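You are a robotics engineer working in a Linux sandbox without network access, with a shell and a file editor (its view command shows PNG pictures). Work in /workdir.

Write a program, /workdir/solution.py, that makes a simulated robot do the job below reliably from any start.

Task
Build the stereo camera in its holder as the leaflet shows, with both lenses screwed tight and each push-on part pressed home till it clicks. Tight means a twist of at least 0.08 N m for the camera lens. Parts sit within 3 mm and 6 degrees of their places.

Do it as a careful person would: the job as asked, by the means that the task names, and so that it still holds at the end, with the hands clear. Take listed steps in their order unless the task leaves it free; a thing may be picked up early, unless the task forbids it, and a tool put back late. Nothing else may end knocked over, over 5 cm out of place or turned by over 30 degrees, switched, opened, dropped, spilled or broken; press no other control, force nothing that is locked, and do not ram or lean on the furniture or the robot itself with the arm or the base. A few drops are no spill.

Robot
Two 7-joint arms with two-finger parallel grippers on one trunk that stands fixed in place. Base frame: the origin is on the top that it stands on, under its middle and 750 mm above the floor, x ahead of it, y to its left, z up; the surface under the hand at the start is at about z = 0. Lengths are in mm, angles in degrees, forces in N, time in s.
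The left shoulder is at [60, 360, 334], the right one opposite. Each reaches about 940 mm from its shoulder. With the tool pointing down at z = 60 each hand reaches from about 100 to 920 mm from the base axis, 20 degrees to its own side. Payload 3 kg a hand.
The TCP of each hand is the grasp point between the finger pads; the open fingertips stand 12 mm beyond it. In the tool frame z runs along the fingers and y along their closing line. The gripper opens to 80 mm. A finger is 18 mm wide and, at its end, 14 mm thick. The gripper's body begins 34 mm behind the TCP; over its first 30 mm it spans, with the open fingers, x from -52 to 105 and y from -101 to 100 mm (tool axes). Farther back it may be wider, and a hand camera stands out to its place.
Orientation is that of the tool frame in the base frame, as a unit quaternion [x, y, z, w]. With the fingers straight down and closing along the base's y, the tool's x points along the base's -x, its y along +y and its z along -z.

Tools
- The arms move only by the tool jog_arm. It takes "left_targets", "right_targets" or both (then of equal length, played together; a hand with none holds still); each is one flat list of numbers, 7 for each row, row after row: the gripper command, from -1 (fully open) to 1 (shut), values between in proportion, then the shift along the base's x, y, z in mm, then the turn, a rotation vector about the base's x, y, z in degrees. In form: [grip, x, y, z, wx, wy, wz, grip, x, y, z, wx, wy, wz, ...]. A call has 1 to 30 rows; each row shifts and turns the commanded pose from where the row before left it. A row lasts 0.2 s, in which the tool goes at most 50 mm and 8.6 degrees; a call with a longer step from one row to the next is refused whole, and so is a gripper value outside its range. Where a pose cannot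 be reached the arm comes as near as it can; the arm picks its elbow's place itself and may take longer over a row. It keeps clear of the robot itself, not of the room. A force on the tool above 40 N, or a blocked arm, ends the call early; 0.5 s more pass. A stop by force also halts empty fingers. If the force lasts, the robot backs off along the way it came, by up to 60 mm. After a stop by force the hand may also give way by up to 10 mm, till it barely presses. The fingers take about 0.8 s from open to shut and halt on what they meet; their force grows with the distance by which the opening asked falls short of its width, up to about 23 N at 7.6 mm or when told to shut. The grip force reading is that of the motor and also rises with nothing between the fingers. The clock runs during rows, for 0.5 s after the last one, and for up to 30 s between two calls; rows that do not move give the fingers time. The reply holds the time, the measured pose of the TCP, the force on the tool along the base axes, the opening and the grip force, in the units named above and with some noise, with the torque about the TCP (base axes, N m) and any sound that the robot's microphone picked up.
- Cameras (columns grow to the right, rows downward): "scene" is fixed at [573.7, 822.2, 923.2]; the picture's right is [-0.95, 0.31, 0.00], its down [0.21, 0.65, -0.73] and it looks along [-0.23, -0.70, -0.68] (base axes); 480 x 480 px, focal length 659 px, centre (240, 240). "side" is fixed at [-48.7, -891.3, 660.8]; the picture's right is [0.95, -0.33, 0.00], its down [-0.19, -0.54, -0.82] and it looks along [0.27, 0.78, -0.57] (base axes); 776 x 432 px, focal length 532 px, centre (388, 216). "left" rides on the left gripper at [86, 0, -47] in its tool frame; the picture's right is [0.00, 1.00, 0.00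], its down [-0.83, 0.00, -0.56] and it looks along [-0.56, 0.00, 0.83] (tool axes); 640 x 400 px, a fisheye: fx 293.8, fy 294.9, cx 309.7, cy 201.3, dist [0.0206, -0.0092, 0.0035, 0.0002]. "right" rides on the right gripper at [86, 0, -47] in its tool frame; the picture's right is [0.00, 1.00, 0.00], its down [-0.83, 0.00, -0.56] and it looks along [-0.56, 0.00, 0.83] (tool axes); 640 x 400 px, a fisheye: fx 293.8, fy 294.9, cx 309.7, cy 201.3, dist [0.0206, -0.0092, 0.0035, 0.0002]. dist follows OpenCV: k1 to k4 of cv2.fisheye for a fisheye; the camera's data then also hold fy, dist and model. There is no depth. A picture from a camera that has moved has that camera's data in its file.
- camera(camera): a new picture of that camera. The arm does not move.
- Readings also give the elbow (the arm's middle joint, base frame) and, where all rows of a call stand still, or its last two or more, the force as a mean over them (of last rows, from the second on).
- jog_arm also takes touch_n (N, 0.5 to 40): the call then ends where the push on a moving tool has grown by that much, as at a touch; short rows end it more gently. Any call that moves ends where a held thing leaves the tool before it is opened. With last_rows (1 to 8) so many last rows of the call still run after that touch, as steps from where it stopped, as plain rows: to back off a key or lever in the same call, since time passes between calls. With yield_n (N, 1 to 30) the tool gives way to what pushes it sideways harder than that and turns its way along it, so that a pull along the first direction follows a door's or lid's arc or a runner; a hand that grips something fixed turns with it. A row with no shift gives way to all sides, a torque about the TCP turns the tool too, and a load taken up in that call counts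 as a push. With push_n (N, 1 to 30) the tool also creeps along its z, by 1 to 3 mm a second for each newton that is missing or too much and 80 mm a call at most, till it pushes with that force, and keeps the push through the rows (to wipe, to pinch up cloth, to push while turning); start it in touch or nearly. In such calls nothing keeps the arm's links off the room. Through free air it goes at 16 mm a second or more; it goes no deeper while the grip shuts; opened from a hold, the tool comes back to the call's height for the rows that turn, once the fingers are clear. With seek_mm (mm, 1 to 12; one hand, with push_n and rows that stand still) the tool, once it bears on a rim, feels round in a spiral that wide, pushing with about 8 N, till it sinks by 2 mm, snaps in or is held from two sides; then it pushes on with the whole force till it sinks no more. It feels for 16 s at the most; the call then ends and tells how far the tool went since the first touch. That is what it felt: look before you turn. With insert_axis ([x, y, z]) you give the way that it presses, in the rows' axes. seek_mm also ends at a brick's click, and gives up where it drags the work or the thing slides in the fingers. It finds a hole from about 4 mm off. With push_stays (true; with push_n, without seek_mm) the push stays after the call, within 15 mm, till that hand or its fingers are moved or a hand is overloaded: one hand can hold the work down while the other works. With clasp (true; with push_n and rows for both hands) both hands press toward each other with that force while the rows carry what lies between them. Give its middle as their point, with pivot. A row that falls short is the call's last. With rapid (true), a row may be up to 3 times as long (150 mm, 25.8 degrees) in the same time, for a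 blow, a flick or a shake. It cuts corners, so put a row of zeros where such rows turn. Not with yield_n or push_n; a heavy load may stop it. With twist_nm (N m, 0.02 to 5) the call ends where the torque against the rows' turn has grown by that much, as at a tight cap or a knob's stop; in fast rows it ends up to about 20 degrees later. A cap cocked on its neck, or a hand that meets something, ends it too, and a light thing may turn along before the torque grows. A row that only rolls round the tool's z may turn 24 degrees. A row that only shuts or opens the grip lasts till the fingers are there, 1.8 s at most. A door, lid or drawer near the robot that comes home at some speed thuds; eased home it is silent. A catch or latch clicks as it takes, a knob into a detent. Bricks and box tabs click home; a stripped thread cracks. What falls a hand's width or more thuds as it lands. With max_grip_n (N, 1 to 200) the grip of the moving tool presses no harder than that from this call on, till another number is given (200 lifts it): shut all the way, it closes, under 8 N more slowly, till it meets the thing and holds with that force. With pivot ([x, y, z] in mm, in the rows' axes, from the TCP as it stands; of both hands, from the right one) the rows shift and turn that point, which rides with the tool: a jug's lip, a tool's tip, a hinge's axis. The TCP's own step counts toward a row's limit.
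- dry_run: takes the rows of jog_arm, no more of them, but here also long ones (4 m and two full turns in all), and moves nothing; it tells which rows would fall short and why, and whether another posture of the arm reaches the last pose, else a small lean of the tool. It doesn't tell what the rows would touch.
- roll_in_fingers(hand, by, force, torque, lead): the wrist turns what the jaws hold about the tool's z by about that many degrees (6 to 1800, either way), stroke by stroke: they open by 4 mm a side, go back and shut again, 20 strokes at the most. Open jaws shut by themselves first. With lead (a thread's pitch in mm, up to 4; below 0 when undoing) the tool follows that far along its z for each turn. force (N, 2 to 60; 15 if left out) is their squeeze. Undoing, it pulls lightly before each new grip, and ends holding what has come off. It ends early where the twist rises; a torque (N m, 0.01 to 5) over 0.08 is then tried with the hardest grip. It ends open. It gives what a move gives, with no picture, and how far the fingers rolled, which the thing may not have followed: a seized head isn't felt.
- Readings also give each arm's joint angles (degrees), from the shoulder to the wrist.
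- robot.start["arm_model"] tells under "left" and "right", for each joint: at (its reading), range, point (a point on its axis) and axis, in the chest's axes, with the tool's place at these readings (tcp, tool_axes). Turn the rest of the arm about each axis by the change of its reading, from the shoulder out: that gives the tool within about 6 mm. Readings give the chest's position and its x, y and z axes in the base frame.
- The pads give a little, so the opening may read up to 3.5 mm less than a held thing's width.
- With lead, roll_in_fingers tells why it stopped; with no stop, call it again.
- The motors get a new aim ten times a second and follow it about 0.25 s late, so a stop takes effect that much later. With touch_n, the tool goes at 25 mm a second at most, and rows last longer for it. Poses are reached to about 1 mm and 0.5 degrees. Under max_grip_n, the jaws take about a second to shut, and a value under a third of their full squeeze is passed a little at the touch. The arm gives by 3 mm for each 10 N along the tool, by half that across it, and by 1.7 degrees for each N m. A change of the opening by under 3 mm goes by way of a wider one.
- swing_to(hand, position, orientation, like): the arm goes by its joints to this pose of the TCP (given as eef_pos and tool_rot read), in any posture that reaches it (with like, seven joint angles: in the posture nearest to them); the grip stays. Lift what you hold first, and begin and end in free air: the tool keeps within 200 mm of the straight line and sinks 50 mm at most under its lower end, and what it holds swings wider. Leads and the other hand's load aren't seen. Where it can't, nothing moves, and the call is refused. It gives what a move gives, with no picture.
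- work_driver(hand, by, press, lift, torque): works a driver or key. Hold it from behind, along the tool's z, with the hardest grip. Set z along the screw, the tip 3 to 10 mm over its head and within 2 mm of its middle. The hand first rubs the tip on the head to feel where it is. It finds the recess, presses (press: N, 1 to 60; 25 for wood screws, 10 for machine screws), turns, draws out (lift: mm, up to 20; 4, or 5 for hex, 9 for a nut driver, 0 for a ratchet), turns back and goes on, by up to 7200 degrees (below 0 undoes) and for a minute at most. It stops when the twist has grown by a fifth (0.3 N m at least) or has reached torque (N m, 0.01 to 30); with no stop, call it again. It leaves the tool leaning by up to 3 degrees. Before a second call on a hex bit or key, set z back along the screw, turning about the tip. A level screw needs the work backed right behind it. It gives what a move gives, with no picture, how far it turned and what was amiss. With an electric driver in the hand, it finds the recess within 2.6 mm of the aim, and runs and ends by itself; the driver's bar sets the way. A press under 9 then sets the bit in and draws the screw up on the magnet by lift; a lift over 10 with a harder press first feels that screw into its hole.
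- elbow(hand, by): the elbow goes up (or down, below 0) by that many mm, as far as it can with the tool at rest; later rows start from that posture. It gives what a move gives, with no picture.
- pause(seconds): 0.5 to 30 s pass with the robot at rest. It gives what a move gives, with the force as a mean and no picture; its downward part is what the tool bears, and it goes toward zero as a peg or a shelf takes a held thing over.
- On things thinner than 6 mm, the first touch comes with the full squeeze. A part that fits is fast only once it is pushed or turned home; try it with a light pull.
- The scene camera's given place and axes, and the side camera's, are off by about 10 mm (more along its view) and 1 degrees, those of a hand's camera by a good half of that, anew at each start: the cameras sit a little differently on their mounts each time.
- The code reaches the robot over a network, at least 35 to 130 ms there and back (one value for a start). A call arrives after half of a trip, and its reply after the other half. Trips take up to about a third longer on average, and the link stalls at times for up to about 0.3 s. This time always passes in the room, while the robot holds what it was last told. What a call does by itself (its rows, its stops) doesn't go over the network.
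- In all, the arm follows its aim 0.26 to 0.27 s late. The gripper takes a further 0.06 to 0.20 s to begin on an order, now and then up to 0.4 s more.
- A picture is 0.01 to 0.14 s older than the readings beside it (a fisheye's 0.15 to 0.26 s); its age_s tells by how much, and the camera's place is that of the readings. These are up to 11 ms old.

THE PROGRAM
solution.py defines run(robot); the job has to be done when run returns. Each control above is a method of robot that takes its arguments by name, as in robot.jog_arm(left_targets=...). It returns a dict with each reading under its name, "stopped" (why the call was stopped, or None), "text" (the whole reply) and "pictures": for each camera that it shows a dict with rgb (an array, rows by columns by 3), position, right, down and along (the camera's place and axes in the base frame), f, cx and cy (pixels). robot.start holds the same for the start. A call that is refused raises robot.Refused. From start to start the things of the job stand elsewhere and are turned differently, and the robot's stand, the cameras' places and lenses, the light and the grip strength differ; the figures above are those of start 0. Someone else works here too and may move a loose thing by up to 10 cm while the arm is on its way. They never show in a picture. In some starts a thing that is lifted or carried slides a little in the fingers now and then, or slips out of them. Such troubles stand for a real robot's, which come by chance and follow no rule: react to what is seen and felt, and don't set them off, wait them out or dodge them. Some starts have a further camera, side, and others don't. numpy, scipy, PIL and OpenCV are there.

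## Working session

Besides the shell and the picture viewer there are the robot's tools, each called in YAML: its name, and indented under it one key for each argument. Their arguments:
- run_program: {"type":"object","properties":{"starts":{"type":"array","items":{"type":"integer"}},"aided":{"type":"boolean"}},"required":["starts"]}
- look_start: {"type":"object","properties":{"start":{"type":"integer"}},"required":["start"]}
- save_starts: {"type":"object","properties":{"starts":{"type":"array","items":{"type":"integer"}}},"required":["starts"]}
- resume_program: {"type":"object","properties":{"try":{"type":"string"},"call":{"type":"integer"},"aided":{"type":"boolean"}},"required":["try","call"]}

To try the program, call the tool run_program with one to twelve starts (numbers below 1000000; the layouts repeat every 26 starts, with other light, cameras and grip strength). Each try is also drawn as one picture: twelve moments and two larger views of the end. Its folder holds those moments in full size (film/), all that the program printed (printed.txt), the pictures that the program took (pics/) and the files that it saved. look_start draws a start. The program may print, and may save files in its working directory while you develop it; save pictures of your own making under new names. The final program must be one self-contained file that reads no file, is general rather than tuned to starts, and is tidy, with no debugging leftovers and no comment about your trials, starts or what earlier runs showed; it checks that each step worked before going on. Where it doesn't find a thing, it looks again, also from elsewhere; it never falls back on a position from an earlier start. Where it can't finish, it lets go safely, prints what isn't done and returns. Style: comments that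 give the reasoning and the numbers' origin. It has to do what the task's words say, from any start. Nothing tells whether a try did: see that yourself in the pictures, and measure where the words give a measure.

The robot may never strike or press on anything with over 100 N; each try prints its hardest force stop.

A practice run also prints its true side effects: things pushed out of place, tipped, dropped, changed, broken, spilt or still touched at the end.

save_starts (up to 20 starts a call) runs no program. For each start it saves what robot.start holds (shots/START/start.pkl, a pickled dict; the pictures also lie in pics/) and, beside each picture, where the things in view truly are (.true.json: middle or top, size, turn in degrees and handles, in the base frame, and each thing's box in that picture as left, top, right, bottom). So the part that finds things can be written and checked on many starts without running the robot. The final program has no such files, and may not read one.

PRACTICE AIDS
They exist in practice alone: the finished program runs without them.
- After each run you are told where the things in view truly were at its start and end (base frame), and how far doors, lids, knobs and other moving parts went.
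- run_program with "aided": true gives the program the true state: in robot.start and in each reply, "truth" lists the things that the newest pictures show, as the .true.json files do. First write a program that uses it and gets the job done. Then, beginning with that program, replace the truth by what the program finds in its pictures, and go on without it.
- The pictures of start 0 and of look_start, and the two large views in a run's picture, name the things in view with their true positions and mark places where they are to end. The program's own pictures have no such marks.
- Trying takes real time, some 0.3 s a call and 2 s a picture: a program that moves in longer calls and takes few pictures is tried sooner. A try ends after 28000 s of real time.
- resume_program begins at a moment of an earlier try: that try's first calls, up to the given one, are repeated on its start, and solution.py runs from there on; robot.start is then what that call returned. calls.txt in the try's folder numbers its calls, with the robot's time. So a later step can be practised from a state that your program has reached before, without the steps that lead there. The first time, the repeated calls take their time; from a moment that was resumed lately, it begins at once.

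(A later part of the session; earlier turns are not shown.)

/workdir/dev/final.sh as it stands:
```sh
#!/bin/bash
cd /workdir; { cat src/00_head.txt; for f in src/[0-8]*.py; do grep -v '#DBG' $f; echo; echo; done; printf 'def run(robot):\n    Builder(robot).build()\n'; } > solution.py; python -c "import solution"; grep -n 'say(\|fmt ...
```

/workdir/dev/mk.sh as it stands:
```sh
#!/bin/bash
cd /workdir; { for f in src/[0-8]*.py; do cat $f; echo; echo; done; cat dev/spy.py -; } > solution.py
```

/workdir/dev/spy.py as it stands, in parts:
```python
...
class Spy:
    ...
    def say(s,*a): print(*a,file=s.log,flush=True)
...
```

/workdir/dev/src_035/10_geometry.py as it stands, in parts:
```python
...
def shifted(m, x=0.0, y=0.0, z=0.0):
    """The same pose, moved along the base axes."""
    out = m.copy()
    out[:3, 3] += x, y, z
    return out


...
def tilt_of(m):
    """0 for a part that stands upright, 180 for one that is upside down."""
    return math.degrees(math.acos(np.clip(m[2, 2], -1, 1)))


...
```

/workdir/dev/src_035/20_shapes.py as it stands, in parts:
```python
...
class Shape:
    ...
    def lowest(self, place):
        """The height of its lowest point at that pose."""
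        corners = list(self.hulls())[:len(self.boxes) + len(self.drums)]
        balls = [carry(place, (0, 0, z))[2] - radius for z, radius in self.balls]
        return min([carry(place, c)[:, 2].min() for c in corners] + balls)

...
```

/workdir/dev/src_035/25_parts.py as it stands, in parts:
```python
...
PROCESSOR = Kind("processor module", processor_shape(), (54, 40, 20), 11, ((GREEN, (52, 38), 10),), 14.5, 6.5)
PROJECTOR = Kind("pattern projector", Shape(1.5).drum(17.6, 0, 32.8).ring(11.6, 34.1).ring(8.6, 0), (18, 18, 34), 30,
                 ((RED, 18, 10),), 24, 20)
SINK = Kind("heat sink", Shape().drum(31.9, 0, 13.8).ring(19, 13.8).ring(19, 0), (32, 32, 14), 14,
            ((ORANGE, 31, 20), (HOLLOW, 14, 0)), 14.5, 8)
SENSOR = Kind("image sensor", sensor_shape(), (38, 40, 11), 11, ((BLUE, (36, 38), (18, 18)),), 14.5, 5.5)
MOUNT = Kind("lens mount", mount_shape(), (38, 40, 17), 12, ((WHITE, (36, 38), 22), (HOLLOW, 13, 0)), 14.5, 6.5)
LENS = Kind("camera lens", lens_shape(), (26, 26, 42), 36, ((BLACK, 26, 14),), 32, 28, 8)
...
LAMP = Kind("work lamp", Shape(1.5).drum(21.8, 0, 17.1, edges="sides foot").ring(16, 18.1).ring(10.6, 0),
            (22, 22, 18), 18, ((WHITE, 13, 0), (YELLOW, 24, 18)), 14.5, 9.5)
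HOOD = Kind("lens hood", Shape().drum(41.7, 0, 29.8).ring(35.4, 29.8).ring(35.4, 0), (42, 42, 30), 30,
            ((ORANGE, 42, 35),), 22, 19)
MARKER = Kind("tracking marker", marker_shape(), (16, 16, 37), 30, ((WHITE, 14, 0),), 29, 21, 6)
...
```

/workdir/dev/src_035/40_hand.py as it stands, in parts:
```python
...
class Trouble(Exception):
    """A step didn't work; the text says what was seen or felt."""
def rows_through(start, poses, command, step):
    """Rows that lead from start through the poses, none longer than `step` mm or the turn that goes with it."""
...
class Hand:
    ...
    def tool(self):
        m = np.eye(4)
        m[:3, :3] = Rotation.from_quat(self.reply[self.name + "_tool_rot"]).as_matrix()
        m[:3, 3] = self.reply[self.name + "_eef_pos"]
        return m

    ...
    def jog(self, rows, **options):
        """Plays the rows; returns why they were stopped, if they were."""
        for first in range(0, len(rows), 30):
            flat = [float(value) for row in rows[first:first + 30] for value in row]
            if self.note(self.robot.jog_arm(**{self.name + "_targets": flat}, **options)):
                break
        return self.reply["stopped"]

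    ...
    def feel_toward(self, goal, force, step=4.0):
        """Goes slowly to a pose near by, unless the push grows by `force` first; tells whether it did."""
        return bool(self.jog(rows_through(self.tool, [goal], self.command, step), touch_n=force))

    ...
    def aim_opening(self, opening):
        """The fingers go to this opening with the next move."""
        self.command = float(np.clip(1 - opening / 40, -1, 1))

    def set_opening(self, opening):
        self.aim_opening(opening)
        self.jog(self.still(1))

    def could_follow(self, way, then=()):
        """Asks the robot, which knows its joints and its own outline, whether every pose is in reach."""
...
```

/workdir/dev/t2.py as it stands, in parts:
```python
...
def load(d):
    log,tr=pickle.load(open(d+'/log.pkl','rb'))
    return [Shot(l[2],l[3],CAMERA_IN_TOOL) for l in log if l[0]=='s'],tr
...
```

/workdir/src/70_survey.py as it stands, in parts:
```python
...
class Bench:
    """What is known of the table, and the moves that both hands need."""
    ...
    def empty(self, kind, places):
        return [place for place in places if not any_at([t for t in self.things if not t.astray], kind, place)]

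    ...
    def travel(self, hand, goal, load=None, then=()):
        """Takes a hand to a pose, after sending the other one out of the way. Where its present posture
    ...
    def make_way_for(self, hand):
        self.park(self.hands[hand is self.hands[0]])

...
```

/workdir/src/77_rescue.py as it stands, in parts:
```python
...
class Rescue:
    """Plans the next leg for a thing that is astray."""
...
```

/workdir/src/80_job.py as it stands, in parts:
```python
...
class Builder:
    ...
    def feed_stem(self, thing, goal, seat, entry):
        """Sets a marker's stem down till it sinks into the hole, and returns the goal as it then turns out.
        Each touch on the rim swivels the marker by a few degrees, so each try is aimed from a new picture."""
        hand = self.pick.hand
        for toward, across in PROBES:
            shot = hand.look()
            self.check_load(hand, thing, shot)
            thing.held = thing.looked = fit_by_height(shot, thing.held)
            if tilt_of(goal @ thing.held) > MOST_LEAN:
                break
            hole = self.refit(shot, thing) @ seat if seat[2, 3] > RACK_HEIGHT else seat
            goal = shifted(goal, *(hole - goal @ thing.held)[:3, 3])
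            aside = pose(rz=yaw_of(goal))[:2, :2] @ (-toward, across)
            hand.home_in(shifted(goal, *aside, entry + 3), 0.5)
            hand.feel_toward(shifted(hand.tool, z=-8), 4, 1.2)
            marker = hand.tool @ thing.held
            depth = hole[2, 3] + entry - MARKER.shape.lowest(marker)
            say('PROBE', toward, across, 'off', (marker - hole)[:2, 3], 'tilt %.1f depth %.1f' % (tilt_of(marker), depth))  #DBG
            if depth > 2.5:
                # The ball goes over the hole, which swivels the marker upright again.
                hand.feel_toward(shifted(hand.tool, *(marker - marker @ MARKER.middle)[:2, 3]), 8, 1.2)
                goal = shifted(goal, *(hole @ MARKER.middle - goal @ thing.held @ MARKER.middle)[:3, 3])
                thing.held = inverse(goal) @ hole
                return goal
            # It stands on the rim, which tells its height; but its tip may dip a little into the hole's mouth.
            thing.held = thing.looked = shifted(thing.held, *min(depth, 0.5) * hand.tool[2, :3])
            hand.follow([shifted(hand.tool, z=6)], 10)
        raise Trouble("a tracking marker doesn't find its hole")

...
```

```bash
cd /workdir && grep -h -B3 'PROBE.*depth \(1\.\|0\.[7-9]\|-0\.[5-9]\)' runs/038_start244/spy.txt runs/038_start236/spy.txt | grep 'touch_n\|PROBE' | cut -c1-130,170-260; grep -h 'locate camera cover' runs/038_start2*/spy.txt; grep -h 'truly\|moved' runs/038_start236/printed.txt
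```

```text
134 jog r 7 g1.00 {'touch_n': 4} t227 [268.9 314.1  85.4] yaw30 tip-0 F [-1.2  0.4  0.2] w 14.5 q [ 50  50  28  87 -28  50  58] ston the tool changed by as much as 
   # PROBE -2.5 0.8 off [1.88 2.93] tilt 2.2 depth -0.5
153 jog r 7 g1.00 {'touch_n': 4} t245 [267.8 311.9  83.9] yaw30 tip-0 F [-0.9  0.3  0.4] w 14.5 q [ 51  49  28  88 -28  50  58] ston the tool changed by as much as 
   # PROBE 0 0 off [0.53 0.77] tilt 1.7 depth 1.1
159 jog r 7 g1.00 {'touch_n': 4} t251 [268.1 311.8  83.8] yaw30 tip0 F [-0.9  0.5 -0.5] w 14.5 q [ 50  50  28  88 -27  50  58] ston the tool changed by as much as 
   # PROBE 0 0 off [0.32 0.21] tilt 2.2 depth 0.7
166 jog r 7 g1.00 {'touch_n': 4} t257 [265.1 310.4  85.2] yaw30 tip-0 F [ 0.6 -0.8  0.8] w 14.5 q [ 51  49  27  89 -27  49  58] ston the tool changed by as much as 
   # PROBE 1 0 off [-1.5  -0.53] tilt 2.1 depth 1.3
201 jog l 7 g1.00 {'touch_n': 4} t307 [269.4  70.   84.8] yaw-60 tip-0 F [-1.  -0.6 -0.3] w 14.6 q [-17   8  64 162 -28  16  14] son the tool changed by as much as w
   # PROBE 0.0 2.6 off [2.08 0.4 ] tilt 1.2 depth 1.2
207 jog l 7 g1.00 {'touch_n': 4} t312 [266.1  72.4  85.9] yaw-60 tip0 F [-0.1 -0.6  1.7] w 14.6 q [-18   7  66 163 -26  16  12] stn the tool changed by as much as w
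   # PROBE 2.6 0.5 off [-1.54  3.16] tilt 1.1 depth -0.5
216 jog l 7 g1.00 {'touch_n': 4} t320 [269.8  68.3  84.5] yaw-60 tip-0 F [0.7 0.4 1.1] w 14.6 q [-15   8  62 162 -28  16  14] stopthe tool changed by as much as w
   # PROBE -2.4 1.1 off [ 1.97 -1.39] tilt 1.5 depth 1.4
242 jog l 7 g1.00 {'touch_n': 4} t343 [266.4  66.2  85.7] yaw-60 tip0 F [-0.5  0.4  3.5] w 14.6 q [-14   8  62 162 -26  16  13] stn the tool changed by as much as w
   # PROBE 0.1 -2.6 off [-3.04 -0.81] tilt 3.6 depth -0.7
368 jog l 7 g1.00 {'touch_n': 4} t535 [267.   68.7  83.9] yaw15 tip-0 F [-0.7  0.  -0.8] w 14.4 q [-10   7  58 162 -24  15  86] stn the tool changed by as much as w
   # PROBE 0 0 off [ 0.21 -0.19] tilt 0.6 depth 1.4
171 jog r 7 g1.00 {'touch_n': 4} t287 [ 267.8 -229.5   83.8] yaw-0 tip30 F [ 0.  -0.7 -0.4] w 14.6 q [  9  -1  18 165  19  46  10]ce on the tool changed by as much as 
   # PROBE 0 0 off [-0.21  0.4 ] tilt 1.2 depth 1.1
   # locate camera cover [355.25 -52.88] moved [ 1.56 -1.47] yaw -83.5 share 0.25
   # locate camera cover [361.04 -57.63] moved [ 7.35 -6.22] yaw -61.1 share 0.15
   # locate camera cover [348.04 -58.63] moved [-5.65 -7.22] yaw -100.5 share 0.09
   # locate camera cover [414.44 -60.01] moved [0.04 0.13] yaw -83.5 share 0.94
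   # locate camera cover [ 339.63 -126.59] moved [-0.71  2.1 ] yaw -75.0 share 0.62
   # locate camera cover [ 331.84 -131.19] moved [-8.5  -2.49] yaw -56.7 share 0.16
   # locate camera cover [ 340.21 -127.36] moved [-0.13  1.33] yaw -93.0 share 0.20
   # locate camera cover [360.85  41.34] moved [-7.88  6.76] yaw -92.2 share 0.25
   # locate camera cover [368.45  37.08] moved [-0.28  2.49] yaw -69.8 share 0.14
   # locate camera cover [377.16  42.93] moved [8.44 8.34] yaw -111.4 share 0.10
   # locate camera cover [417.89  12.29] moved [-0.56 -1.19] yaw -91.6 share 0.89
   # locate camera cover [359.31 249.87] moved [ 0.14 -0.8 ] yaw -88.1 share 0.92
```

```bash
cd /workdir && python - <<'EOF'
def sub(f,a,b):
    s=open(f).read(); assert s.count(a)==1,(f,a,s.count(a)); open(f,'w').write(s.replace(a,b))
J='src/80_job.py'
sub(J,'''            hand.feel_toward(shifted(hand.tool, z=-8), 4, 1.2)
            marker = hand.tool @ thing.held
            depth = hole[2, 3] + entry - MARKER.shape.lowest(marker)
            say('PROBE', toward, across, 'off', (marker - hole)[:2, 3], 'tilt %.1f depth %.1f' % (tilt_of(marker), depth))  #DBG
''','''            for force in (4, 7):        # the harder push is for a stem that has caught in the hole's mouth
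                hand.feel_toward(shifted(hand.tool, z=-8), force, 1.2)
                marker = hand.tool @ thing.held
                depth = hole[2, 3] + entry - MARKER.shape.lowest(marker)
                say('PROBE', toward, across, force, 'off', (marker - hole)[:2, 3], 'tilt %.1f depth %.1f' % (tilt_of(marker), depth))  #DBG
                if not 0.5 < depth < 2.5:
                    break
''')
sub(J,"            if depth > 2.5:\n","            if depth >= 2.5:\n")
sub(J,"but its tip may dip a little into the hole's mouth.","but it may have dipped a little into the mouth.")
EOF
cat dev/tamper.py dev/mode.py
```

```text
CHANCE=0.7; MOST_REPEATS=2; LIMIT=1700
def tamper(B,spy):
    import os
    n=int(os.getcwd().split('start')[-1]); rng=np.random.default_rng(n); b=B.bench; travel=Bench.travel; count={}
    skip=SKIP(n); empty=Bench.empty_seats
    Bench.empty_seats=lambda self,step: [] if step.kind in skip else empty(self,step)
    def travel2(self,hand,goal,load=None,then=()):
        if time.time()-spy.t0>LIMIT: raise RuntimeError('time')
        if load and load.kind in DROPS(n) and not load.astray and count.get(load.kind,0)<len(STEP_OF[load.kind].seats) and B.stance is not B.pick:
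            count[load.kind]=count.get(load.kind,0)+1
            if rng.random()<CHANCE:
                self.make_way_for(hand)
                way=next((w for w in self.way(hand,goal,load,low_routes) if hand.could_follow(w,then)),None)
                if way:
                    rows=rows_through(hand.tool,way,hand.command,45.)
                    i=min(len(rows)-1,rng.integers(1,5) if rng.random()<.75 else rng.integers(1,len(rows))); hand.aim_opening(load.width+8)
                    hand.jog(rows[:i]+[[hand.command,*r[1:]] for r in rows[i:i+3]]); hand.set_opening(0)
                    say('DROP',load.kind.name,'row',i,len(rows),'from',load.place[:2,3],'hand',hand.tool[:3,3])
                    raise Trouble('dropped %s %d'%(load.kind.name,spy.n))
        return travel(self,hand,goal,load,then)
    Bench.travel=travel2
    def write_off(t):
        say('STRAY WRITTEN OFF',t.kind.name); t.place=b.empty_seats(STEP_OF[t.kind])[0]; t.seated,t.astray=True,False
    find=Search.find_lost
    def find2(self,shots):
        try: find(self,shots)
        except Trouble as e:
            t=b.lost[0]
            if t.kind not in (LAMP,HOOD,MARKER,SINK) or 'to be found' not in str(e): raise
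            say('STRAY NOT FOUND'); b.lost.remove(t); write_off(t); b.things.append(t); find2(self,shots)
    Search.find_lost=find2
    if WIND(n):
        nm=Builder.next_move
        def nm2(self):
            Builder.next_move=nm; b.park_both()
            for h,q in ((b.hands[1],[150,12,-97,141,163,-32,-97]),(b.hands[0],[-156,76,151,105,-46,139,67])):
                say('WIND',[h.swing(j) for j in joint_routes(h,np.array(q,float),b.relief(),hand_points(40))[0]],h.joints); b.retreat(h); say('UNWOUND',h.joints)
            return True
        Builder.next_move=nm2
EARLY=(PROCESSOR,PROJECTOR,SINK,SENSOR,MOUNT,LENS)
SKIP=lambda n: {212:EARLY+(LAMP,MARKER),213:(SENSOR,MOUNT,LENS,COVER,LAMP,HOOD,MARKER),214:(SENSOR,MOUNT,LENS,COVER,LAMP,HOOD,MARKER),215:(PROCESSOR,PROJECTOR,SINK,COVER,LAMP,HOOD,MARKER),216:EARLY+(LAMP,HOOD,MARKER),217:(PROCESSOR,PROJECTOR,SINK,COVER,LAMP,HOOD,MARKER)}[n]
DROPS=lambda n: {212:(),213:(PROJECTOR,SINK),214:(PROJECTOR,SINK),215:(LENS,),216:(COVER,),217:(LENS,)}[n]
WIND=lambda n: False
CHANCE=1.0
import os
if os.getcwd().endswith('212'):
    _enter=Search.enter; _nm=Builder.next_move; _flip={}
    def enter3(self,thing,place):
        if thing.kind is HOOD:
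            if place[:3,2]@thing.place[:3,2]<0: place=place@pose(z=30,rx=180)
            if 60<tilt_of(place)<120:
                thing.place,thing.astray=shifted(place,z=-HOOD.shape.lowest(place)),True; self.bench.lost.remove(thing); self.bench.things.append(thing); return
        _enter(self,thing,place)
    def nm3(self):
        if not _flip and not self.bench.empty_seats(STEP_OF[COVER]):
            t=max(self.bench.loose(HOOD),key=lambda t:t.place[0,3]); _flip[0]=t; t.place,t.astray=t.place@pose(z=30,rx=180),True
        return _nm(self)
    Search.enter=enter3; Builder.next_move=nm3
```

```bash
cd /workdir && cat > dev/rack_exp.py <<'EOF'
def tamper(B,spy):
    import os
    n=int(os.getcwd().split('start')[-1]); rng=np.random.default_rng(n); b=B.bench; travel=Bench.travel; count=[0]
    skip=(PROCESSOR,PROJECTOR,SINK,SENSOR,MOUNT,LENS,LAMP,HOOD); empty=Bench.empty_seats
    Bench.empty_seats=lambda self,step: [] if step.kind in skip else empty(self,step)
    def travel2(self,hand,goal,load=None,then=()):
        if time.time()-spy.t0>1700: raise RuntimeError('time')
        if load and load.kind is MARKER and not load.astray and B.stance is not B.pick:
            count[0]+=1
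            if count[0] in (2,5):
                self.make_way_for(hand)
                way=next((w for w in self.way(hand,goal,load,low_routes) if hand.could_follow(w,then)),None)
                if way:
                    rows=rows_through(hand.tool,way,hand.command,45.)
                    i=min(len(rows)-1,rng.integers(3,6)); hand.aim_opening(load.width+8)
                    hand.jog(rows[:i]+[[hand.command,*r[1:]] for r in rows[i:i+3]]); hand.set_opening(0)
                    say('DROP',load.kind.name,'row',i,len(rows),'from',load.place[:2,3],'hand',hand.tool[:3,3])
                    raise Trouble('dropped %s %d'%(load.kind.name,spy.n))
        return travel(self,hand,goal,load,then)
    Bench.travel=travel2
    init=Rescue.__init__
    def init2(self,planner,thing):
        init(self,planner,thing)
        if count[0]<=2: self.holes=[h for h in self.holes if h[2,3]<20]
    Rescue.__init__=init2
EOF
cat dev/rack_exp.py dev/run_job.py | dev/mk.sh; python -c "import solution"
```

```text
(no output)
```

run_program:
  starts: [238,244,240,242]
  aided: true

```text
start 238: the program ran to its end; ended at 842 s after 445 calls; force stops 0; side effects: none; picture: runs/039_start238/film.png
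truly, at the start (base frame, mm): heat sink middle [54.0, 102.0, 7.0], turned -93.0 degrees; image sensor middle [258.0, 58.0, 6.0], turned -95.0 degrees; lens mount middle [373.0, 105.0, 9.0], turned -96.0 degrees; image sensor middle [123.0, 172.0, 6.0], turned -120.0 degrees; lens mount middle [347.0, 192.0, 9.0], turned -105.0 degrees; tracking marker middle [324.0, -464.0, 25.0], turned -95.0 degrees; tracking marker middle [321.0, -500.0, 25.0], turned -95.0 degrees; tracking marker middle [318.0, -535.0, 25.0], turned -95.0 degrees; tracking marker middle [314.0, -571.0, 25.0], turned -95.0 degrees; processor module middle [137.0, 82.0, 10.0], turned -111.0 degrees; pattern projector middle [33.0, 211.0, 17.0], turned -66.0 degrees; camera lens middle [334.0, -349.0, 29.0], turned -95.0 degrees; camera lens middle [329.0, -409.0, 29.0], turned -95.0 degrees; camera cover middle [340.0, -129.0, 22.0], turned -75.0 degrees; lens hood middle [237.0, -391.0, 15.0], turned -86.0 degrees; work lamp middle [156.0, -432.0, 9.0], turned -108.0 degrees
truly, at the end (base frame, mm): heat sink middle [54.0, 102.0, 7.0], turned -93.0 degrees; image sensor middle [258.0, 58.0, 6.0], turned -95.0 degrees; lens mount middle [373.0, 105.0, 9.0], turned -96.0 degrees; image sensor middle [123.0, 172.0, 6.0], turned -120.0 degrees; lens mount middle [347.0, 192.0, 9.0], turned -105.0 degrees; tracking marker middle [184.0, -281.0, 65.0], turned -140.0 degrees; tracking marker middle [218.0, -40.0, 65.0], turned 40.0 degrees; tracking marker middle [183.0, -39.0, 65.0], turned -146.0 degrees; tracking marker middle [218.0, -281.0, 65.0], turned 92.0 degrees; processor module middle [137.0, 82.0, 10.0], turned -111.0 degrees; pattern projector middle [33.0, 211.0, 17.0], turned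 -66.0 degrees; camera lens middle [334.0, -349.0, 29.0], turned -95.0 degrees; camera lens middle [328.0, -409.0, 29.0], turned -95.0 degrees; camera cover middle [200.0, -160.0, 42.0], turned -90.0 degrees; lens hood middle [237.0, -391.0, 15.0], turned -86.0 degrees; work lamp middle [156.0, -432.0, 9.0], turned -108.0 degrees
Trouble: the camera cover is no longer where it was.
Trouble: dropped tracking marker 147.
Trouble: dropped tracking marker 331.
The stereo camera is built.

start 244: the program ran to its end; ended at 906 s after 481 calls; force stops 0; side effects: none; picture: runs/039_start244/film.png
truly, at the start (base frame, mm): heat sink middle [176.0, 525.0, 7.0], turned -103.0 degrees; image sensor middle [296.0, 443.0, 6.0], turned -110.0 degrees; lens mount middle [365.0, 434.0, 9.0], turned -79.0 degrees; image sensor middle [249.0, 517.0, 6.0], turned -114.0 degrees; lens mount middle [349.0, 527.0, 9.0], turned -83.0 degrees; tracking marker middle [354.0, -145.0, 25.0], turned -92.0 degrees; tracking marker middle [353.0, -181.0, 25.0], turned -92.0 degrees; tracking marker middle [352.0, -217.0, 25.0], turned -92.0 degrees; tracking marker middle [351.0, -253.0, 25.0], turned -92.0 degrees; processor module middle [171.0, 424.0, 10.0], turned -120.0 degrees; pattern projector middle [222.0, 624.0, 17.0], turned -59.0 degrees; camera lens middle [358.0, -30.0, 29.0], turned -92.0 degrees; camera lens middle [356.0, -90.0, 29.0], turned -92.0 degrees; camera cover middle [359.0, 250.0, 22.0], turned -88.0 degrees; lens hood middle [275.0, -30.0, 15.0], turned -103.0 degrees; work lamp middle [73.0, -43.0, 9.0], turned -129.0 degrees
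truly, at the end (base frame, mm): heat sink middle [176.0, 525.0, 7.0], turned -103.0 degrees; image sensor middle [296.0, 443.0, 6.0], turned -110.0 degrees; lens mount middle [365.0, 434.0, 9.0], turned -79.0 degrees; image sensor middle [249.0, 517.0, 6.0], turned -114.0 degrees; lens mount middle [349.0, 527.0, 9.0], turned -83.0 degrees; tracking marker middle [233.0, 312.0, 65.0], turned -77.0 degrees; tracking marker middle [267.0, 311.0, 65.0], turned -147.0 degrees; tracking marker middle [232.0, 69.0, 65.0], turned 21.0 degrees; tracking marker middle [266.0, 70.0, 65.0], turned -76.0 degrees; processor module middle [171.0, 424.0, 10.0], turned -120.0 degrees; pattern projector middle [222.0, 624.0, 17.0], turned -59.0 degrees; camera lens middle [354.0, -31.0, 29.0], turned -91.0 degrees; camera lens middle [353.0, -91.0, 29.0], turned -91.0 degrees; camera cover middle [250.0, 190.0, 42.0], turned -90.0 degrees; lens hood middle [275.0, -30.0, 15.0], turned -103.0 degrees; work lamp middle [73.0, -43.0, 9.0], turned -129.0 degrees
Trouble: the camera cover is no longer where it was.
Trouble: dropped tracking marker 148.
Trouble: dropped tracking marker 330.
The stereo camera is built.

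start 240: the program ran to its end; ended at 794 s after 397 calls; force stops 0; side effects: none; picture: runs/039_start240/film.png
truly, at the start (base frame, mm): heat sink middle [232.0, 332.0, 7.0], turned -70.0 degrees; image sensor middle [294.0, 216.0, 6.0], turned -96.0 degrees; lens mount middle [358.0, 232.0, 9.0], turned -80.0 degrees; image sensor middle [296.0, 281.0, 6.0], turned -81.0 degrees; lens mount middle [352.0, 361.0, 9.0], turned -93.0 degrees; tracking marker middle [365.0, -309.0, 25.0], turned -91.0 degrees; tracking marker middle [364.0, -345.0, 25.0], turned -91.0 degrees; tracking marker middle [364.0, -381.0, 25.0], turned -91.0 degrees; tracking marker middle [363.0, -417.0, 25.0], turned -91.0 degrees; processor module middle [225.0, 213.0, 10.0], turned -110.0 degrees; pattern projector middle [238.0, 383.0, 17.0], turned -62.0 degrees; camera lens middle [367.0, -194.0, 29.0], turned -91.0 degrees; camera lens middle [366.0, -254.0, 29.0], turned -91.0 degrees; camera cover middle [353.0, 16.0, 22.0], turned -95.0 degrees; lens hood middle [265.0, -239.0, 15.0], turned -101.0 degrees; work lamp middle [165.0, -233.0, 9.0], turned -57.0 degrees
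truly, at the end (base frame, mm): heat sink middle [232.0, 332.0, 7.0], turned -70.0 degrees; image sensor middle [294.0, 216.0, 6.0], turned -96.0 degrees; lens mount middle [358.0, 232.0, 9.0], turned -80.0 degrees; image sensor middle [296.0, 281.0, 6.0], turned -81.0 degrees; lens mount middle [352.0, 361.0, 9.0], turned -93.0 degrees; tracking marker middle [267.0, -131.0, 65.0], turned -76.0 degrees; tracking marker middle [395.0, -264.0, 7.0], turned -18.0 degrees; tracking marker middle [266.0, 110.0, 65.0], turned 28.0 degrees; tracking marker middle [233.0, -131.0, 65.0], turned 58.0 degrees; processor module middle [225.0, 213.0, 10.0], turned -110.0 degrees; pattern projector middle [238.0, 383.0, 17.0], turned -62.0 degrees; camera lens middle [367.0, -195.0, 29.0], turned -92.0 degrees; camera lens middle [365.0, -255.0, 29.0], turned -92.0 degrees; camera cover middle [250.0, -10.0, 42.0], turned -90.0 degrees; lens hood middle [265.0, -239.0, 15.0], turned -101.0 degrees; work lamp middle [165.0, -233.0, 9.0], turned -57.0 degrees
Trouble: dropped tracking marker 112.
Trouble: dropped tracking marker 261.
Trouble: no hand can stand the fallen tracking marker up.
Trouble: no hand can stand the fallen tracking marker up.
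Trouble: no hand can stand the fallen tracking marker up.
Trouble: no hand can stand the fallen tracking marker up.
Not done: processor module (0 of 1 fitted).
Not done: pattern projector (0 of 1 fitted).
Not done: heat sink (0 of 1 fitted).
Not done: image sensor (0 of 2 fitted).
Not done: lens mount (0 of 2 fitted).
Not done: camera lens (0 of 2 fitted).
Not done: work lamp (0 of 2 fitted).
Not done: lens hood (0 of 2 fitted).
Not done: tracking marker (3 of 4 fitted).

start 242: the program ran to its end; ended at 671 s after 381 calls; force stops 0; side effects: none; picture: runs/039_start242/film.png
truly, at the start (base frame, mm): heat sink middle [158.0, 256.0, 7.0], turned -114.0 degrees; image sensor middle [323.0, 146.0, 6.0], turned -100.0 degrees; lens mount middle [439.0, 165.0, 9.0], turned -94.0 degrees; image sensor middle [333.0, 212.0, 6.0], turned -55.0 degrees; lens mount middle [369.0, 284.0, 9.0], turned -56.0 degrees; tracking marker middle [385.0, -395.0, 25.0], turned -84.0 degrees; tracking marker middle [389.0, -431.0, 25.0], turned -84.0 degrees; tracking marker middle [393.0, -467.0, 25.0], turned -84.0 degrees; tracking marker middle [397.0, -503.0, 25.0], turned -84.0 degrees; processor module middle [85.0, 134.0, 10.0], turned -82.0 degrees; pattern projector middle [77.0, 218.0, 17.0], turned -67.0 degrees; camera lens middle [372.0, -281.0, 29.0], turned -84.0 degrees; camera lens middle [379.0, -341.0, 29.0], turned -84.0 degrees; camera cover middle [418.0, -41.0, 22.0], turned -82.0 degrees; lens hood middle [268.0, -305.0, 15.0], turned -89.0 degrees; work lamp middle [339.0, -161.0, 9.0], turned -103.0 degrees
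truly, at the end (base frame, mm): heat sink middle [158.0, 256.0, 7.0], turned -114.0 degrees; image sensor middle [323.0, 146.0, 6.0], turned -100.0 degrees; lens mount middle [439.0, 165.0, 9.0], turned -94.0 degrees; image sensor middle [333.0, 212.0, 6.0], turned -55.0 degrees; lens mount middle [369.0, 284.0, 9.0], turned -56.0 degrees; tracking marker middle [234.0, 61.0, 65.0], turned 63.0 degrees; tracking marker middle [267.0, 60.0, 65.0], turned 36.0 degrees; tracking marker middle [232.0, -182.0, 65.0], turned 33.0 degrees; tracking marker middle [267.0, -181.0, 65.0], turned 51.0 degrees; processor module middle [85.0, 134.0, 10.0], turned -82.0 degrees; pattern projector middle [77.0, 218.0, 17.0], turned -67.0 degrees; camera lens middle [371.0, -281.0, 29.0], turned -84.0 degrees; camera lens middle [378.0, -341.0, 29.0], turned -84.0 degrees; camera cover middle [250.0, -60.0, 42.0], turned -90.0 degrees; lens hood middle [268.0, -305.0, 15.0], turned -89.0 degrees; work lamp middle [339.0, -161.0, 9.0], turned -103.0 degrees
Trouble: dropped tracking marker 111.
Trouble: dropped tracking marker 287.
The stereo camera is built.
```

```bash
cd /workdir; for s in 238 244 240 242; do echo == $s; grep -h '# \(DROP\|PLAN\|PROBE\|TROUBLE\|SLID\|FOUND\|STRAY\)' runs/039_start$s/spy.txt | cut -c6-150; done
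```

```text
== 238
PLAN camera cover [ 340.39 -128.68] l y-14 t-15 s0 h36 o16 c0.3 > l y-14 t-15 s0 h36 o10 c0.6 [ 200.36 -159.92]
TROUBLE the camera cover is no longer where it was 
PLAN camera cover [356.08 -63.51] l y-21 t-15 s0 h36 o16 c0.4 > l y-14 t-15 s0 h36 o10 c0.6 [ 200.36 -159.92]
PLAN tracking marker [ 324.4  -463.66] l y-2 t-30 s0 h29 o16 c4.3 > l y-40 t-30 s0 h29 o10 c1.3 [ 183.61 -280.95]
PROBE 0 0 4 off [0.38 0.26] tilt 4.4 depth 4.4
PLAN tracking marker [ 314.91 -571.24] r y-50 t40 s0 h29 o16 c2.1 > r y3 t40 s0 h29 o10 c2.9 [ 217.61 -280.88]
DROP tracking marker row 4 22 from [ 314.56 -571.27] hand [ 340.1 -487.8   93.3]
TROUBLE dropped tracking marker 147 
FOUND tracking marker astray
STRAY truth [379.0, -479.0, 7.0] tilt 87 err [-0.04 -0.47  0.44] 0
PLAN tracking marker [ 395.02 -470.33] r y20 t0 s0 h5 o16 c4.8 > r y18 t0 s0 h5 o10 c4.5 > r y48 t-25 s0 h1 o16 c3.9 > r y-34 t-25 s0 h1 o10 c8.8
FOUND tracking marker astray
STRAY truth [227.0, 140.0, 7.0] tilt 86 err [0.21 0.04 0.38] 0
PLAN tracking marker [227.33 158.5 ] r y18 t-15 s-6 h1 o16 c3.7 > r y-34 t-15 s-6 h1 o10 c8.8 [ 314.56 -571.27]
PROBE 0 0 4 off [-0.8  -0.41] tilt 0.7 depth 4.7
FOUND tracking marker ready
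STRAY truth [314.0, -572.0, 25.0] tilt 0 err [ 0.28  0.32 -0.5 ] 0
PLAN tracking marker [ 314.28 -571.68] r y-50 t40 s0 h29 o16 c2.1 > r y3 t40 s0 h29 o10 c2.9 [ 217.61 -280.88]
PROBE 0 0 4 off [ 0.1  -0.94] tilt 0.7 depth 4.0
PLAN tracking marker [ 321.09 -499.81] r y-46 t15 s0 h29 o16 c0.6 > r y-3 t15 s0 h29 o10 c0.3 [217.12 -38.88]
PROBE 0 0 4 off [-0.11 -0.5 ] tilt 0.8 depth 4.1
PLAN tracking marker [ 318.22 -535.81] r y4 t15 s0 h29 o16 c0.3 > r y-38 t15 s0 h29 o10 c1.3 [183.12 -38.95]
DROP tracking marker row 4 25 from [ 318.   -535.77] hand [ 381.4 -374.5  125.7]
TROUBLE dropped tracking marker 331 
FOUND tracking marker astray
STRAY truth [391.0, -358.0, 7.0] tilt 87 err [-0.37  0.2   0.5 ] 1
PLAN tracking marker [ 396.13 -340.16] r y-17 t0 s0 h5 o16 c2.3 > r y0 t0 s0 h5 o10 c1.9 > l y35 t46 s0 h1 o16 c6.9 > l y-93 t46 s0 h1 o10 c9.0 [
FOUND tracking marker astray
STRAY truth [219.0, 135.0, 7.0] tilt 87 err [ 0.56 -0.13  0.54] 1
PLAN tracking marker [202.   140.64] l y35 t46 s0 h1 o16 c6.9 > l y-108 t46 s0 h1 o6 c8.4 [183.12 -38.95]
PROBE 0 0 4 off [ 0.06 -0.23] tilt 0.3 depth 4.2
== 244
PLAN camera cover [359.08 250.39] r y28 t0 s0 h36 o16 c0.2 > r y18 t0 s0 h36 o10 c0.1 [249.84 190.15]
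TROUBLE the camera cover is no longer where it was 
PLAN camera cover [378.2  187.15] r y32 t0 s0 h36 o16 c0.2 > r y18 t0 s0 h36 o10 c0.1 [249.84 190.15]
PLAN tracking marker [ 353.81 -144.92] r y68 t-15 s0 h29 o16 c0.7 > r y44 t-15 s0 h29 o10 c0.5 [232.97 311.17]
PROBE 0 0 4 off [ 0.65 -0.06] tilt 2.0 depth 3.4
PLAN tracking marker [ 352.72 -180.96] r y43 t0 s0 h29 o16 c0.3 > r y-42 t0 s0 h29 o10 c0.6 [266.97 311.13]
DROP tracking marker row 5 20 from [ 352.55 -180.76] hand [378.2  51.7 101.4]
TROUBLE dropped tracking marker 148 
FOUND tracking marker astray
STRAY truth [441.0, 69.0, 7.0] tilt 87 err [ 0.28 -0.32  0.41] 0
PLAN tracking marker [452.43  83.41] l y-88 t46 s3 h1 o16 c11.9 > l y-59 t46 s3 h1 o10 c12.0 [ 352.55 -180.76]
PROBE 0 0 4 off [ 0.14 -0.18] tilt 1.5 depth -1.5
PROBE 0 0 4 off [ 0.94 -0.68] tilt 1.5 depth -0.0
PROBE 1 0 4 off [-0.09  1.66] tilt 0.8 depth 0.1
PROBE -1 0 4 off [-1.08 -0.55] tilt 0.9 depth 5.0
FOUND tracking marker ready
STRAY truth [351.0, -182.0, 25.0] tilt 0 err [ 0.22  0.11 -0.5 ] 0
PLAN tracking marker [ 351.22 -181.89] r y43 t0 s0 h29 o16 c0.3 > r y-42 t0 s0 h29 o10 c0.6 [266.97 311.13]
PROBE 0 0 4 off [-0.66 -0.19] tilt 1.2 depth 5.2
PLAN tracking marker [ 349.69 -253.21] l y-10 t0 s0 h29 o16 c0.1 > l y-5 t0 s0 h29 o10 c0.0 [266.72  69.14]
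PROBE 0 0 4 off [-0.12 -0.48] tilt 7.1 depth 0.3
PROBE 0 0 4 off [0.78 0.15] tilt 0.5 depth -0.2
PROBE 1 0 4 off [-0.71  1.57] tilt 4.2 depth 0.0
PROBE -1 0 4 off [ 0.37 -0.2 ] tilt 6.4 depth 1.2
PROBE -1 0 7 off [0.14 0.48] tilt 6.5 depth 8.4
PLAN tracking marker [ 350.99 -217.18] l y3 t0 s0 h29 o16 c0.0 > l y44 t0 s0 h29 o10 c0.3 [232.72  69.17]
DROP tracking marker row 3 11 from [ 351.68 -217.92] hand [289.2 -53.6  82. ]
TROUBLE dropped tracking marker 330 
FOUND tracking marker astray
STRAY truth [324.0, -137.0, 7.0] tilt 87 err [ 0.29 -0.69  0.39] 0
PLAN tracking marker [ 325.4  -156.13] l y-114 t0 s5 h5 o16 c8.1 > l y33 t0 s5 h5 o10 c2.6 > r y37 t-30 s0 h1 o16 c4.1 > r y-52 t-30 s0 h1 o10 c6
FOUND tracking marker astray
STRAY truth [404.0, 157.0, 7.0] tilt 87 err [ 0.06 -0.86  0.49] 1
PLAN tracking marker [403.02 174.59] r y37 t-30 s0 h1 o16 c4.1 > r y-52 t-30 s0 h1 o10 c6.2 [232.72  69.17]
PROBE 0 0 4 off [-0.35 -0.71] tilt 0.1 depth 0.6
PROBE 0 0 7 off [-0.03 -0.9 ] tilt 0.4 depth 1.4
PROBE 0 0 4 off [-0.47  1.38] tilt 0.4 depth -1.2
PROBE 1 0 4 off [-0.62  0.23] tilt 0.4 depth 0.1
PROBE -1 0 4 off [0.83 0.65] tilt 0.3 depth -0.3
PROBE 0 1 4 off [-0.67  1.56] tilt 0.3 depth 0.1
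PROBE 0 -1 4 off [ 0.42 -0.83] tilt 0.3 depth 4.8
== 240
PLAN camera cover [353.2   15.46] r y33 t0 s0 h36 o16 c1.0 > r y28 t0 s0 h36 o10 c0.2 [249.94 -10.31]
PLAN tracking marker [ 365.07 -309.29] l y-9 t0 s0 h29 o16 c0.1 > l y7 t0 s0 h29 o10 c0.0 [ 267.06 -131.29]
PROBE 0 0 4 off [-0.43 -0.53] tilt 0.2 depth 4.3
PLAN tracking marker [ 362.58 -417.48] r y-64 t15 s0 h29 o16 c0.7 > r y-22 t15 s0 h29 o10 c0.7 [ 233.06 -131.33]
DROP tracking marker row 5 18 from [ 362.63 -417.18] hand [ 350.7 -271.6  100.7]
TROUBLE dropped tracking marker 112 
FOUND tracking marker astray
STRAY truth [359.0, -313.0, 23.0] tilt 87 err [0.3  0.05 0.77] 0
PLAN tracking marker [ 363.04 -331.04] r y-90 t-15 s-6 h1 o16 c7.4 > r y-48 t-15 s-6 h1 o10 c8.9 [ 362.63 -417.18]
PROBE 0 0 4 off [-0.17 -1.3 ] tilt 0.7 depth 4.9
FOUND tracking marker ready
STRAY truth [362.0, -418.0, 25.0] tilt 0 err [ 0.49 -0.97 -0.5 ] 0
PLAN tracking marker [ 362.49 -418.97] r y-64 t15 s0 h29 o16 c0.7 > r y-22 t15 s0 h29 o10 c0.7 [ 233.06 -131.33]
PROBE 0 0 4 off [-0.66 -0.53] tilt 0.8 depth 4.3
PLAN tracking marker [ 362.47 -381.46] r y-55 t15 s0 h29 o16 c0.9 > r y-6 t15 s0 h29 o10 c0.3 [266.81 110.71]
PROBE 0 0 4 off [-0.01 -0.31] tilt 0.3 depth 3.7
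PLAN tracking marker [ 363.61 -345.32] r y-2 t15 s0 h29 o16 c0.3 > r y-39 t15 s0 h29 o10 c1.3 [232.81 110.67]
DROP tracking marker row 4 18 from [ 363.71 -345.69] hand [ 385.2 -121.1   99.8]
TROUBLE dropped tracking marker 261 
FOUND tracking marker astray
STRAY truth [395.0, -264.0, 7.0] tilt 87 err [-0.08  0.27  0.39] 0
TROUBLE no hand can stand the fallen tracking marker up 
FOUND tracking marker astray
STRAY truth [395.0, -264.0, 7.0] tilt 87 err [-0.07  0.47  0.43] 0
TROUBLE no hand can stand the fallen tracking marker up 
FOUND tracking marker astray
STRAY truth [395.0, -264.0, 7.0] tilt 87 err [0.15 0.66 0.36] -0
TROUBLE no hand can stand the fallen tracking marker up 
FOUND tracking marker astray
STRAY truth [395.0, -264.0, 7.0] tilt 87 err [0.18 0.4  0.45] 0
TROUBLE no hand can stand the fallen tracking marker up 
== 242
PLAN camera cover [417.77 -41.97] l y-33 t0 s0 h36 o16 c1.0 > l y-24 t0 s0 h36 o10 c0.2 [250.02 -59.79]
PLAN tracking marker [ 396.29 -504.08] r y-51 t15 s0 h29 o16 c0.6 > r y19 t15 s0 h29 o10 c1.2 [ 267.02 -180.79]
PROBE 0 0 4 off [0.61 0.54] tilt 0.4 depth 4.6
PLAN tracking marker [ 392.46 -468.03] r y-56 t30 s0 h29 o16 c1.4 > r y-31 t30 s0 h29 o10 c1.5 [ 233.02 -180.79]
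DROP tracking marker row 5 21 from [ 392.4  -467.63] hand [ 389.1 -325.1  120.2]
TROUBLE dropped tracking marker 111 
FOUND tracking marker astray
STRAY truth [479.0, -506.0, 7.0] tilt 86 err [0.12 0.34 0.41] 0
PLAN tracking marker [ 461.83 -512.13] r y39 t0 s-5 h5 o16 c1.9 > r y-35 t0 s-5 h5 o10 c1.5 > r y145 t-25 s0 h1 o16 c4.5 > r y-36 t-25 s0 h1 o10 
FOUND tracking marker astray
STRAY truth [356.0, 69.0, 7.0] tilt 86 err [0.68 0.14 0.39] 0
PLAN tracking marker [339.3   62.91] r y145 t-25 s0 h1 o16 c4.5 > r y-36 t-25 s0 h1 o10 c8.8 [ 396.54 -503.53]
PROBE 0 0 4 off [0.7 0.2] tilt 0.5 depth 4.6
FOUND tracking marker ready
STRAY truth [397.0, -503.0, 25.0] tilt 0 err [ 0.06  0.78 -0.5 ] 0
PLAN tracking marker [ 397.06 -502.22] r y-7 t30 s0 h29 o16 c1.0 > r y-31 t30 s0 h29 o10 c1.5 [ 233.02 -180.79]
PROBE 0 0 4 off [-0.52 -0.21] tilt 0.9 depth 4.8
PLAN tracking marker [ 388.05 -432.14] r y-47 t0 s0 h29 o16 c0.3 > r y-3 t0 s0 h29 o10 c0.0 [267.02  61.21]
PROBE 0 0 4 off [-0.59  0.99] tilt 2.9 depth -0.0
PROBE 0 0 4 off [-0.2   0.04] tilt 1.7 depth 4.9
PLAN tracking marker [ 384.24 -396.03] r y-38 t0 s0 h29 o16 c0.5 > r y-52 t0 s0 h29 o10 c0.4 [233.02  61.21]
DROP tracking marker row 3 20 from [ 384.61 -395.72] hand [ 409.1 -244.4  102.2]
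TROUBLE dropped tracking marker 287 
FOUND tracking marker astray
STRAY truth [417.0, -341.0, 7.0] tilt 87 err [ 1.24 -0.84  1.27] -7
PLAN tracking marker [ 401.35 -348.59] r y3 t0 s5 h5 o16 c3.4 > r y33 t0 s5 h5 o10 c3.3 > l y-43 t-30 s0 h1 o16 c4.1 > l y73 t-30 s0 h1 o10 c6.3 
FOUND tracking marker astray
STRAY truth [398.0, -139.0, 7.0] tilt 86 err [-0.    0.09  0.38] 0
PLAN tracking marker [ 391.92 -156.34] l y-54 t-35 s0 h1 o16 c5.1 > l y43 t-35 s0 h1 o10 c5.8 [233.02  61.21]
PROBE 0 0 4 off [ 0.2  -0.74] tilt 0.1 depth 5.0
```

View /workdir/runs/039_start240/film.png

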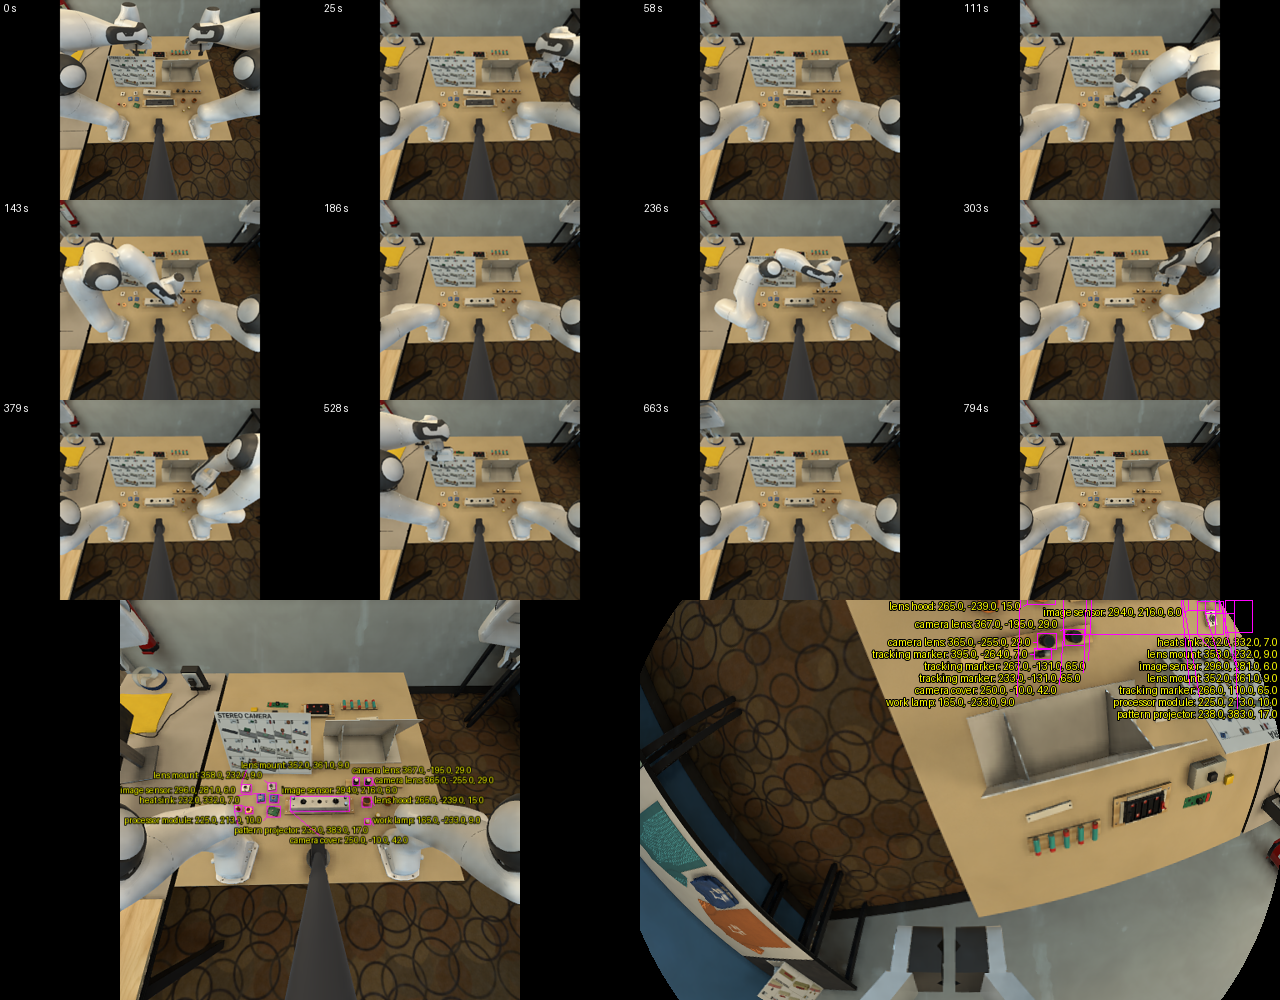

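```bash
cd /workdir && dev/final.sh && awk 'length>120' solution.py | head; python -m pyflakes solution.py 2>/dev/null | head; cp solution.py dev/final_040.py; sed -n '/def feed_stem/,/def let_go/p' solution.py
```

```text
  2357  15908 126917 solution.py
    def feed_stem(self, thing, goal, seat, entry):
        """Sets a marker's stem down till it sinks into the hole, and returns the goal as it then turns out.
        Each touch on the rim swivels the marker by a few degrees, so each try is aimed from a new picture."""
        hand = self.pick.hand
        for toward, across in PROBES:
            shot = hand.look()
            self.check_load(hand, thing, shot)
            thing.held = thing.looked = fit_by_height(shot, thing.held)
            if tilt_of(goal @ thing.held) > MOST_LEAN:
                break
            hole = self.refit(shot, thing) @ seat if seat[2, 3] > RACK_HEIGHT else seat
            goal = shifted(goal, *(hole - goal @ thing.held)[:3, 3])
            aside = pose(rz=yaw_of(goal))[:2, :2] @ (-toward, across)
            hand.home_in(shifted(goal, *aside, entry + 3), 0.5)
            for force in (4, 7):        # the harder push is for a stem that has caught in the hole's mouth
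                hand.feel_toward(shifted(hand.tool, z=-8), force, 1.2)
                marker = hand.tool @ thing.held
                depth = hole[2, 3] + entry - MARKER.shape.lowest(marker)
                if not 0.5 < depth < 2.5:
                    break
            if depth >= 2.5:
                # The ball goes over the hole, which swivels the marker upright again.
                hand.feel_toward(shifted(hand.tool, *(marker - marker @ MARKER.middle)[:2, 3]), 8, 1.2)
                goal = shifted(goal, *(hole @ MARKER.middle - goal @ thing.held @ MARKER.middle)[:3, 3])
                thing.held = inverse(goal) @ hole
                return goal
            # It stands on the rim, which tells its height; but it may have dipped a little into the mouth.
            thing.held = thing.looked = shifted(thing.held, *min(depth, 0.5) * hand.tool[2, :3])
            hand.follow([shifted(hand.tool, z=6)], 10)
        raise Trouble("a tracking marker doesn't find its hole")

    def lower(self, thing, goal, seat, entry):
        """Lowers the held part to its seat, where the tool should be at `goal`; `entry` above that it meets
        its pins, peg or hole. Returns the goal, which may have been made good on the way."""
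        hand, kind = self.pick.hand, thing.kind
        hand.home_in(shifted(goal, z=entry + 12), 1.0, 0.3 if kind is COVER else 0.7)
        if kind is MARKER and entry:
            goal = self.feed_stem(thing, goal, seat, entry)
        else:
            for height in (entry + 7, entry + 3):       # each stage makes good the sideways error of the one before
                hand.feel_toward(shifted(goal, z=height), 5)
        sink(hand, goal, kind, entry)
        return goal

    def let_go(self, thing, opening):
```

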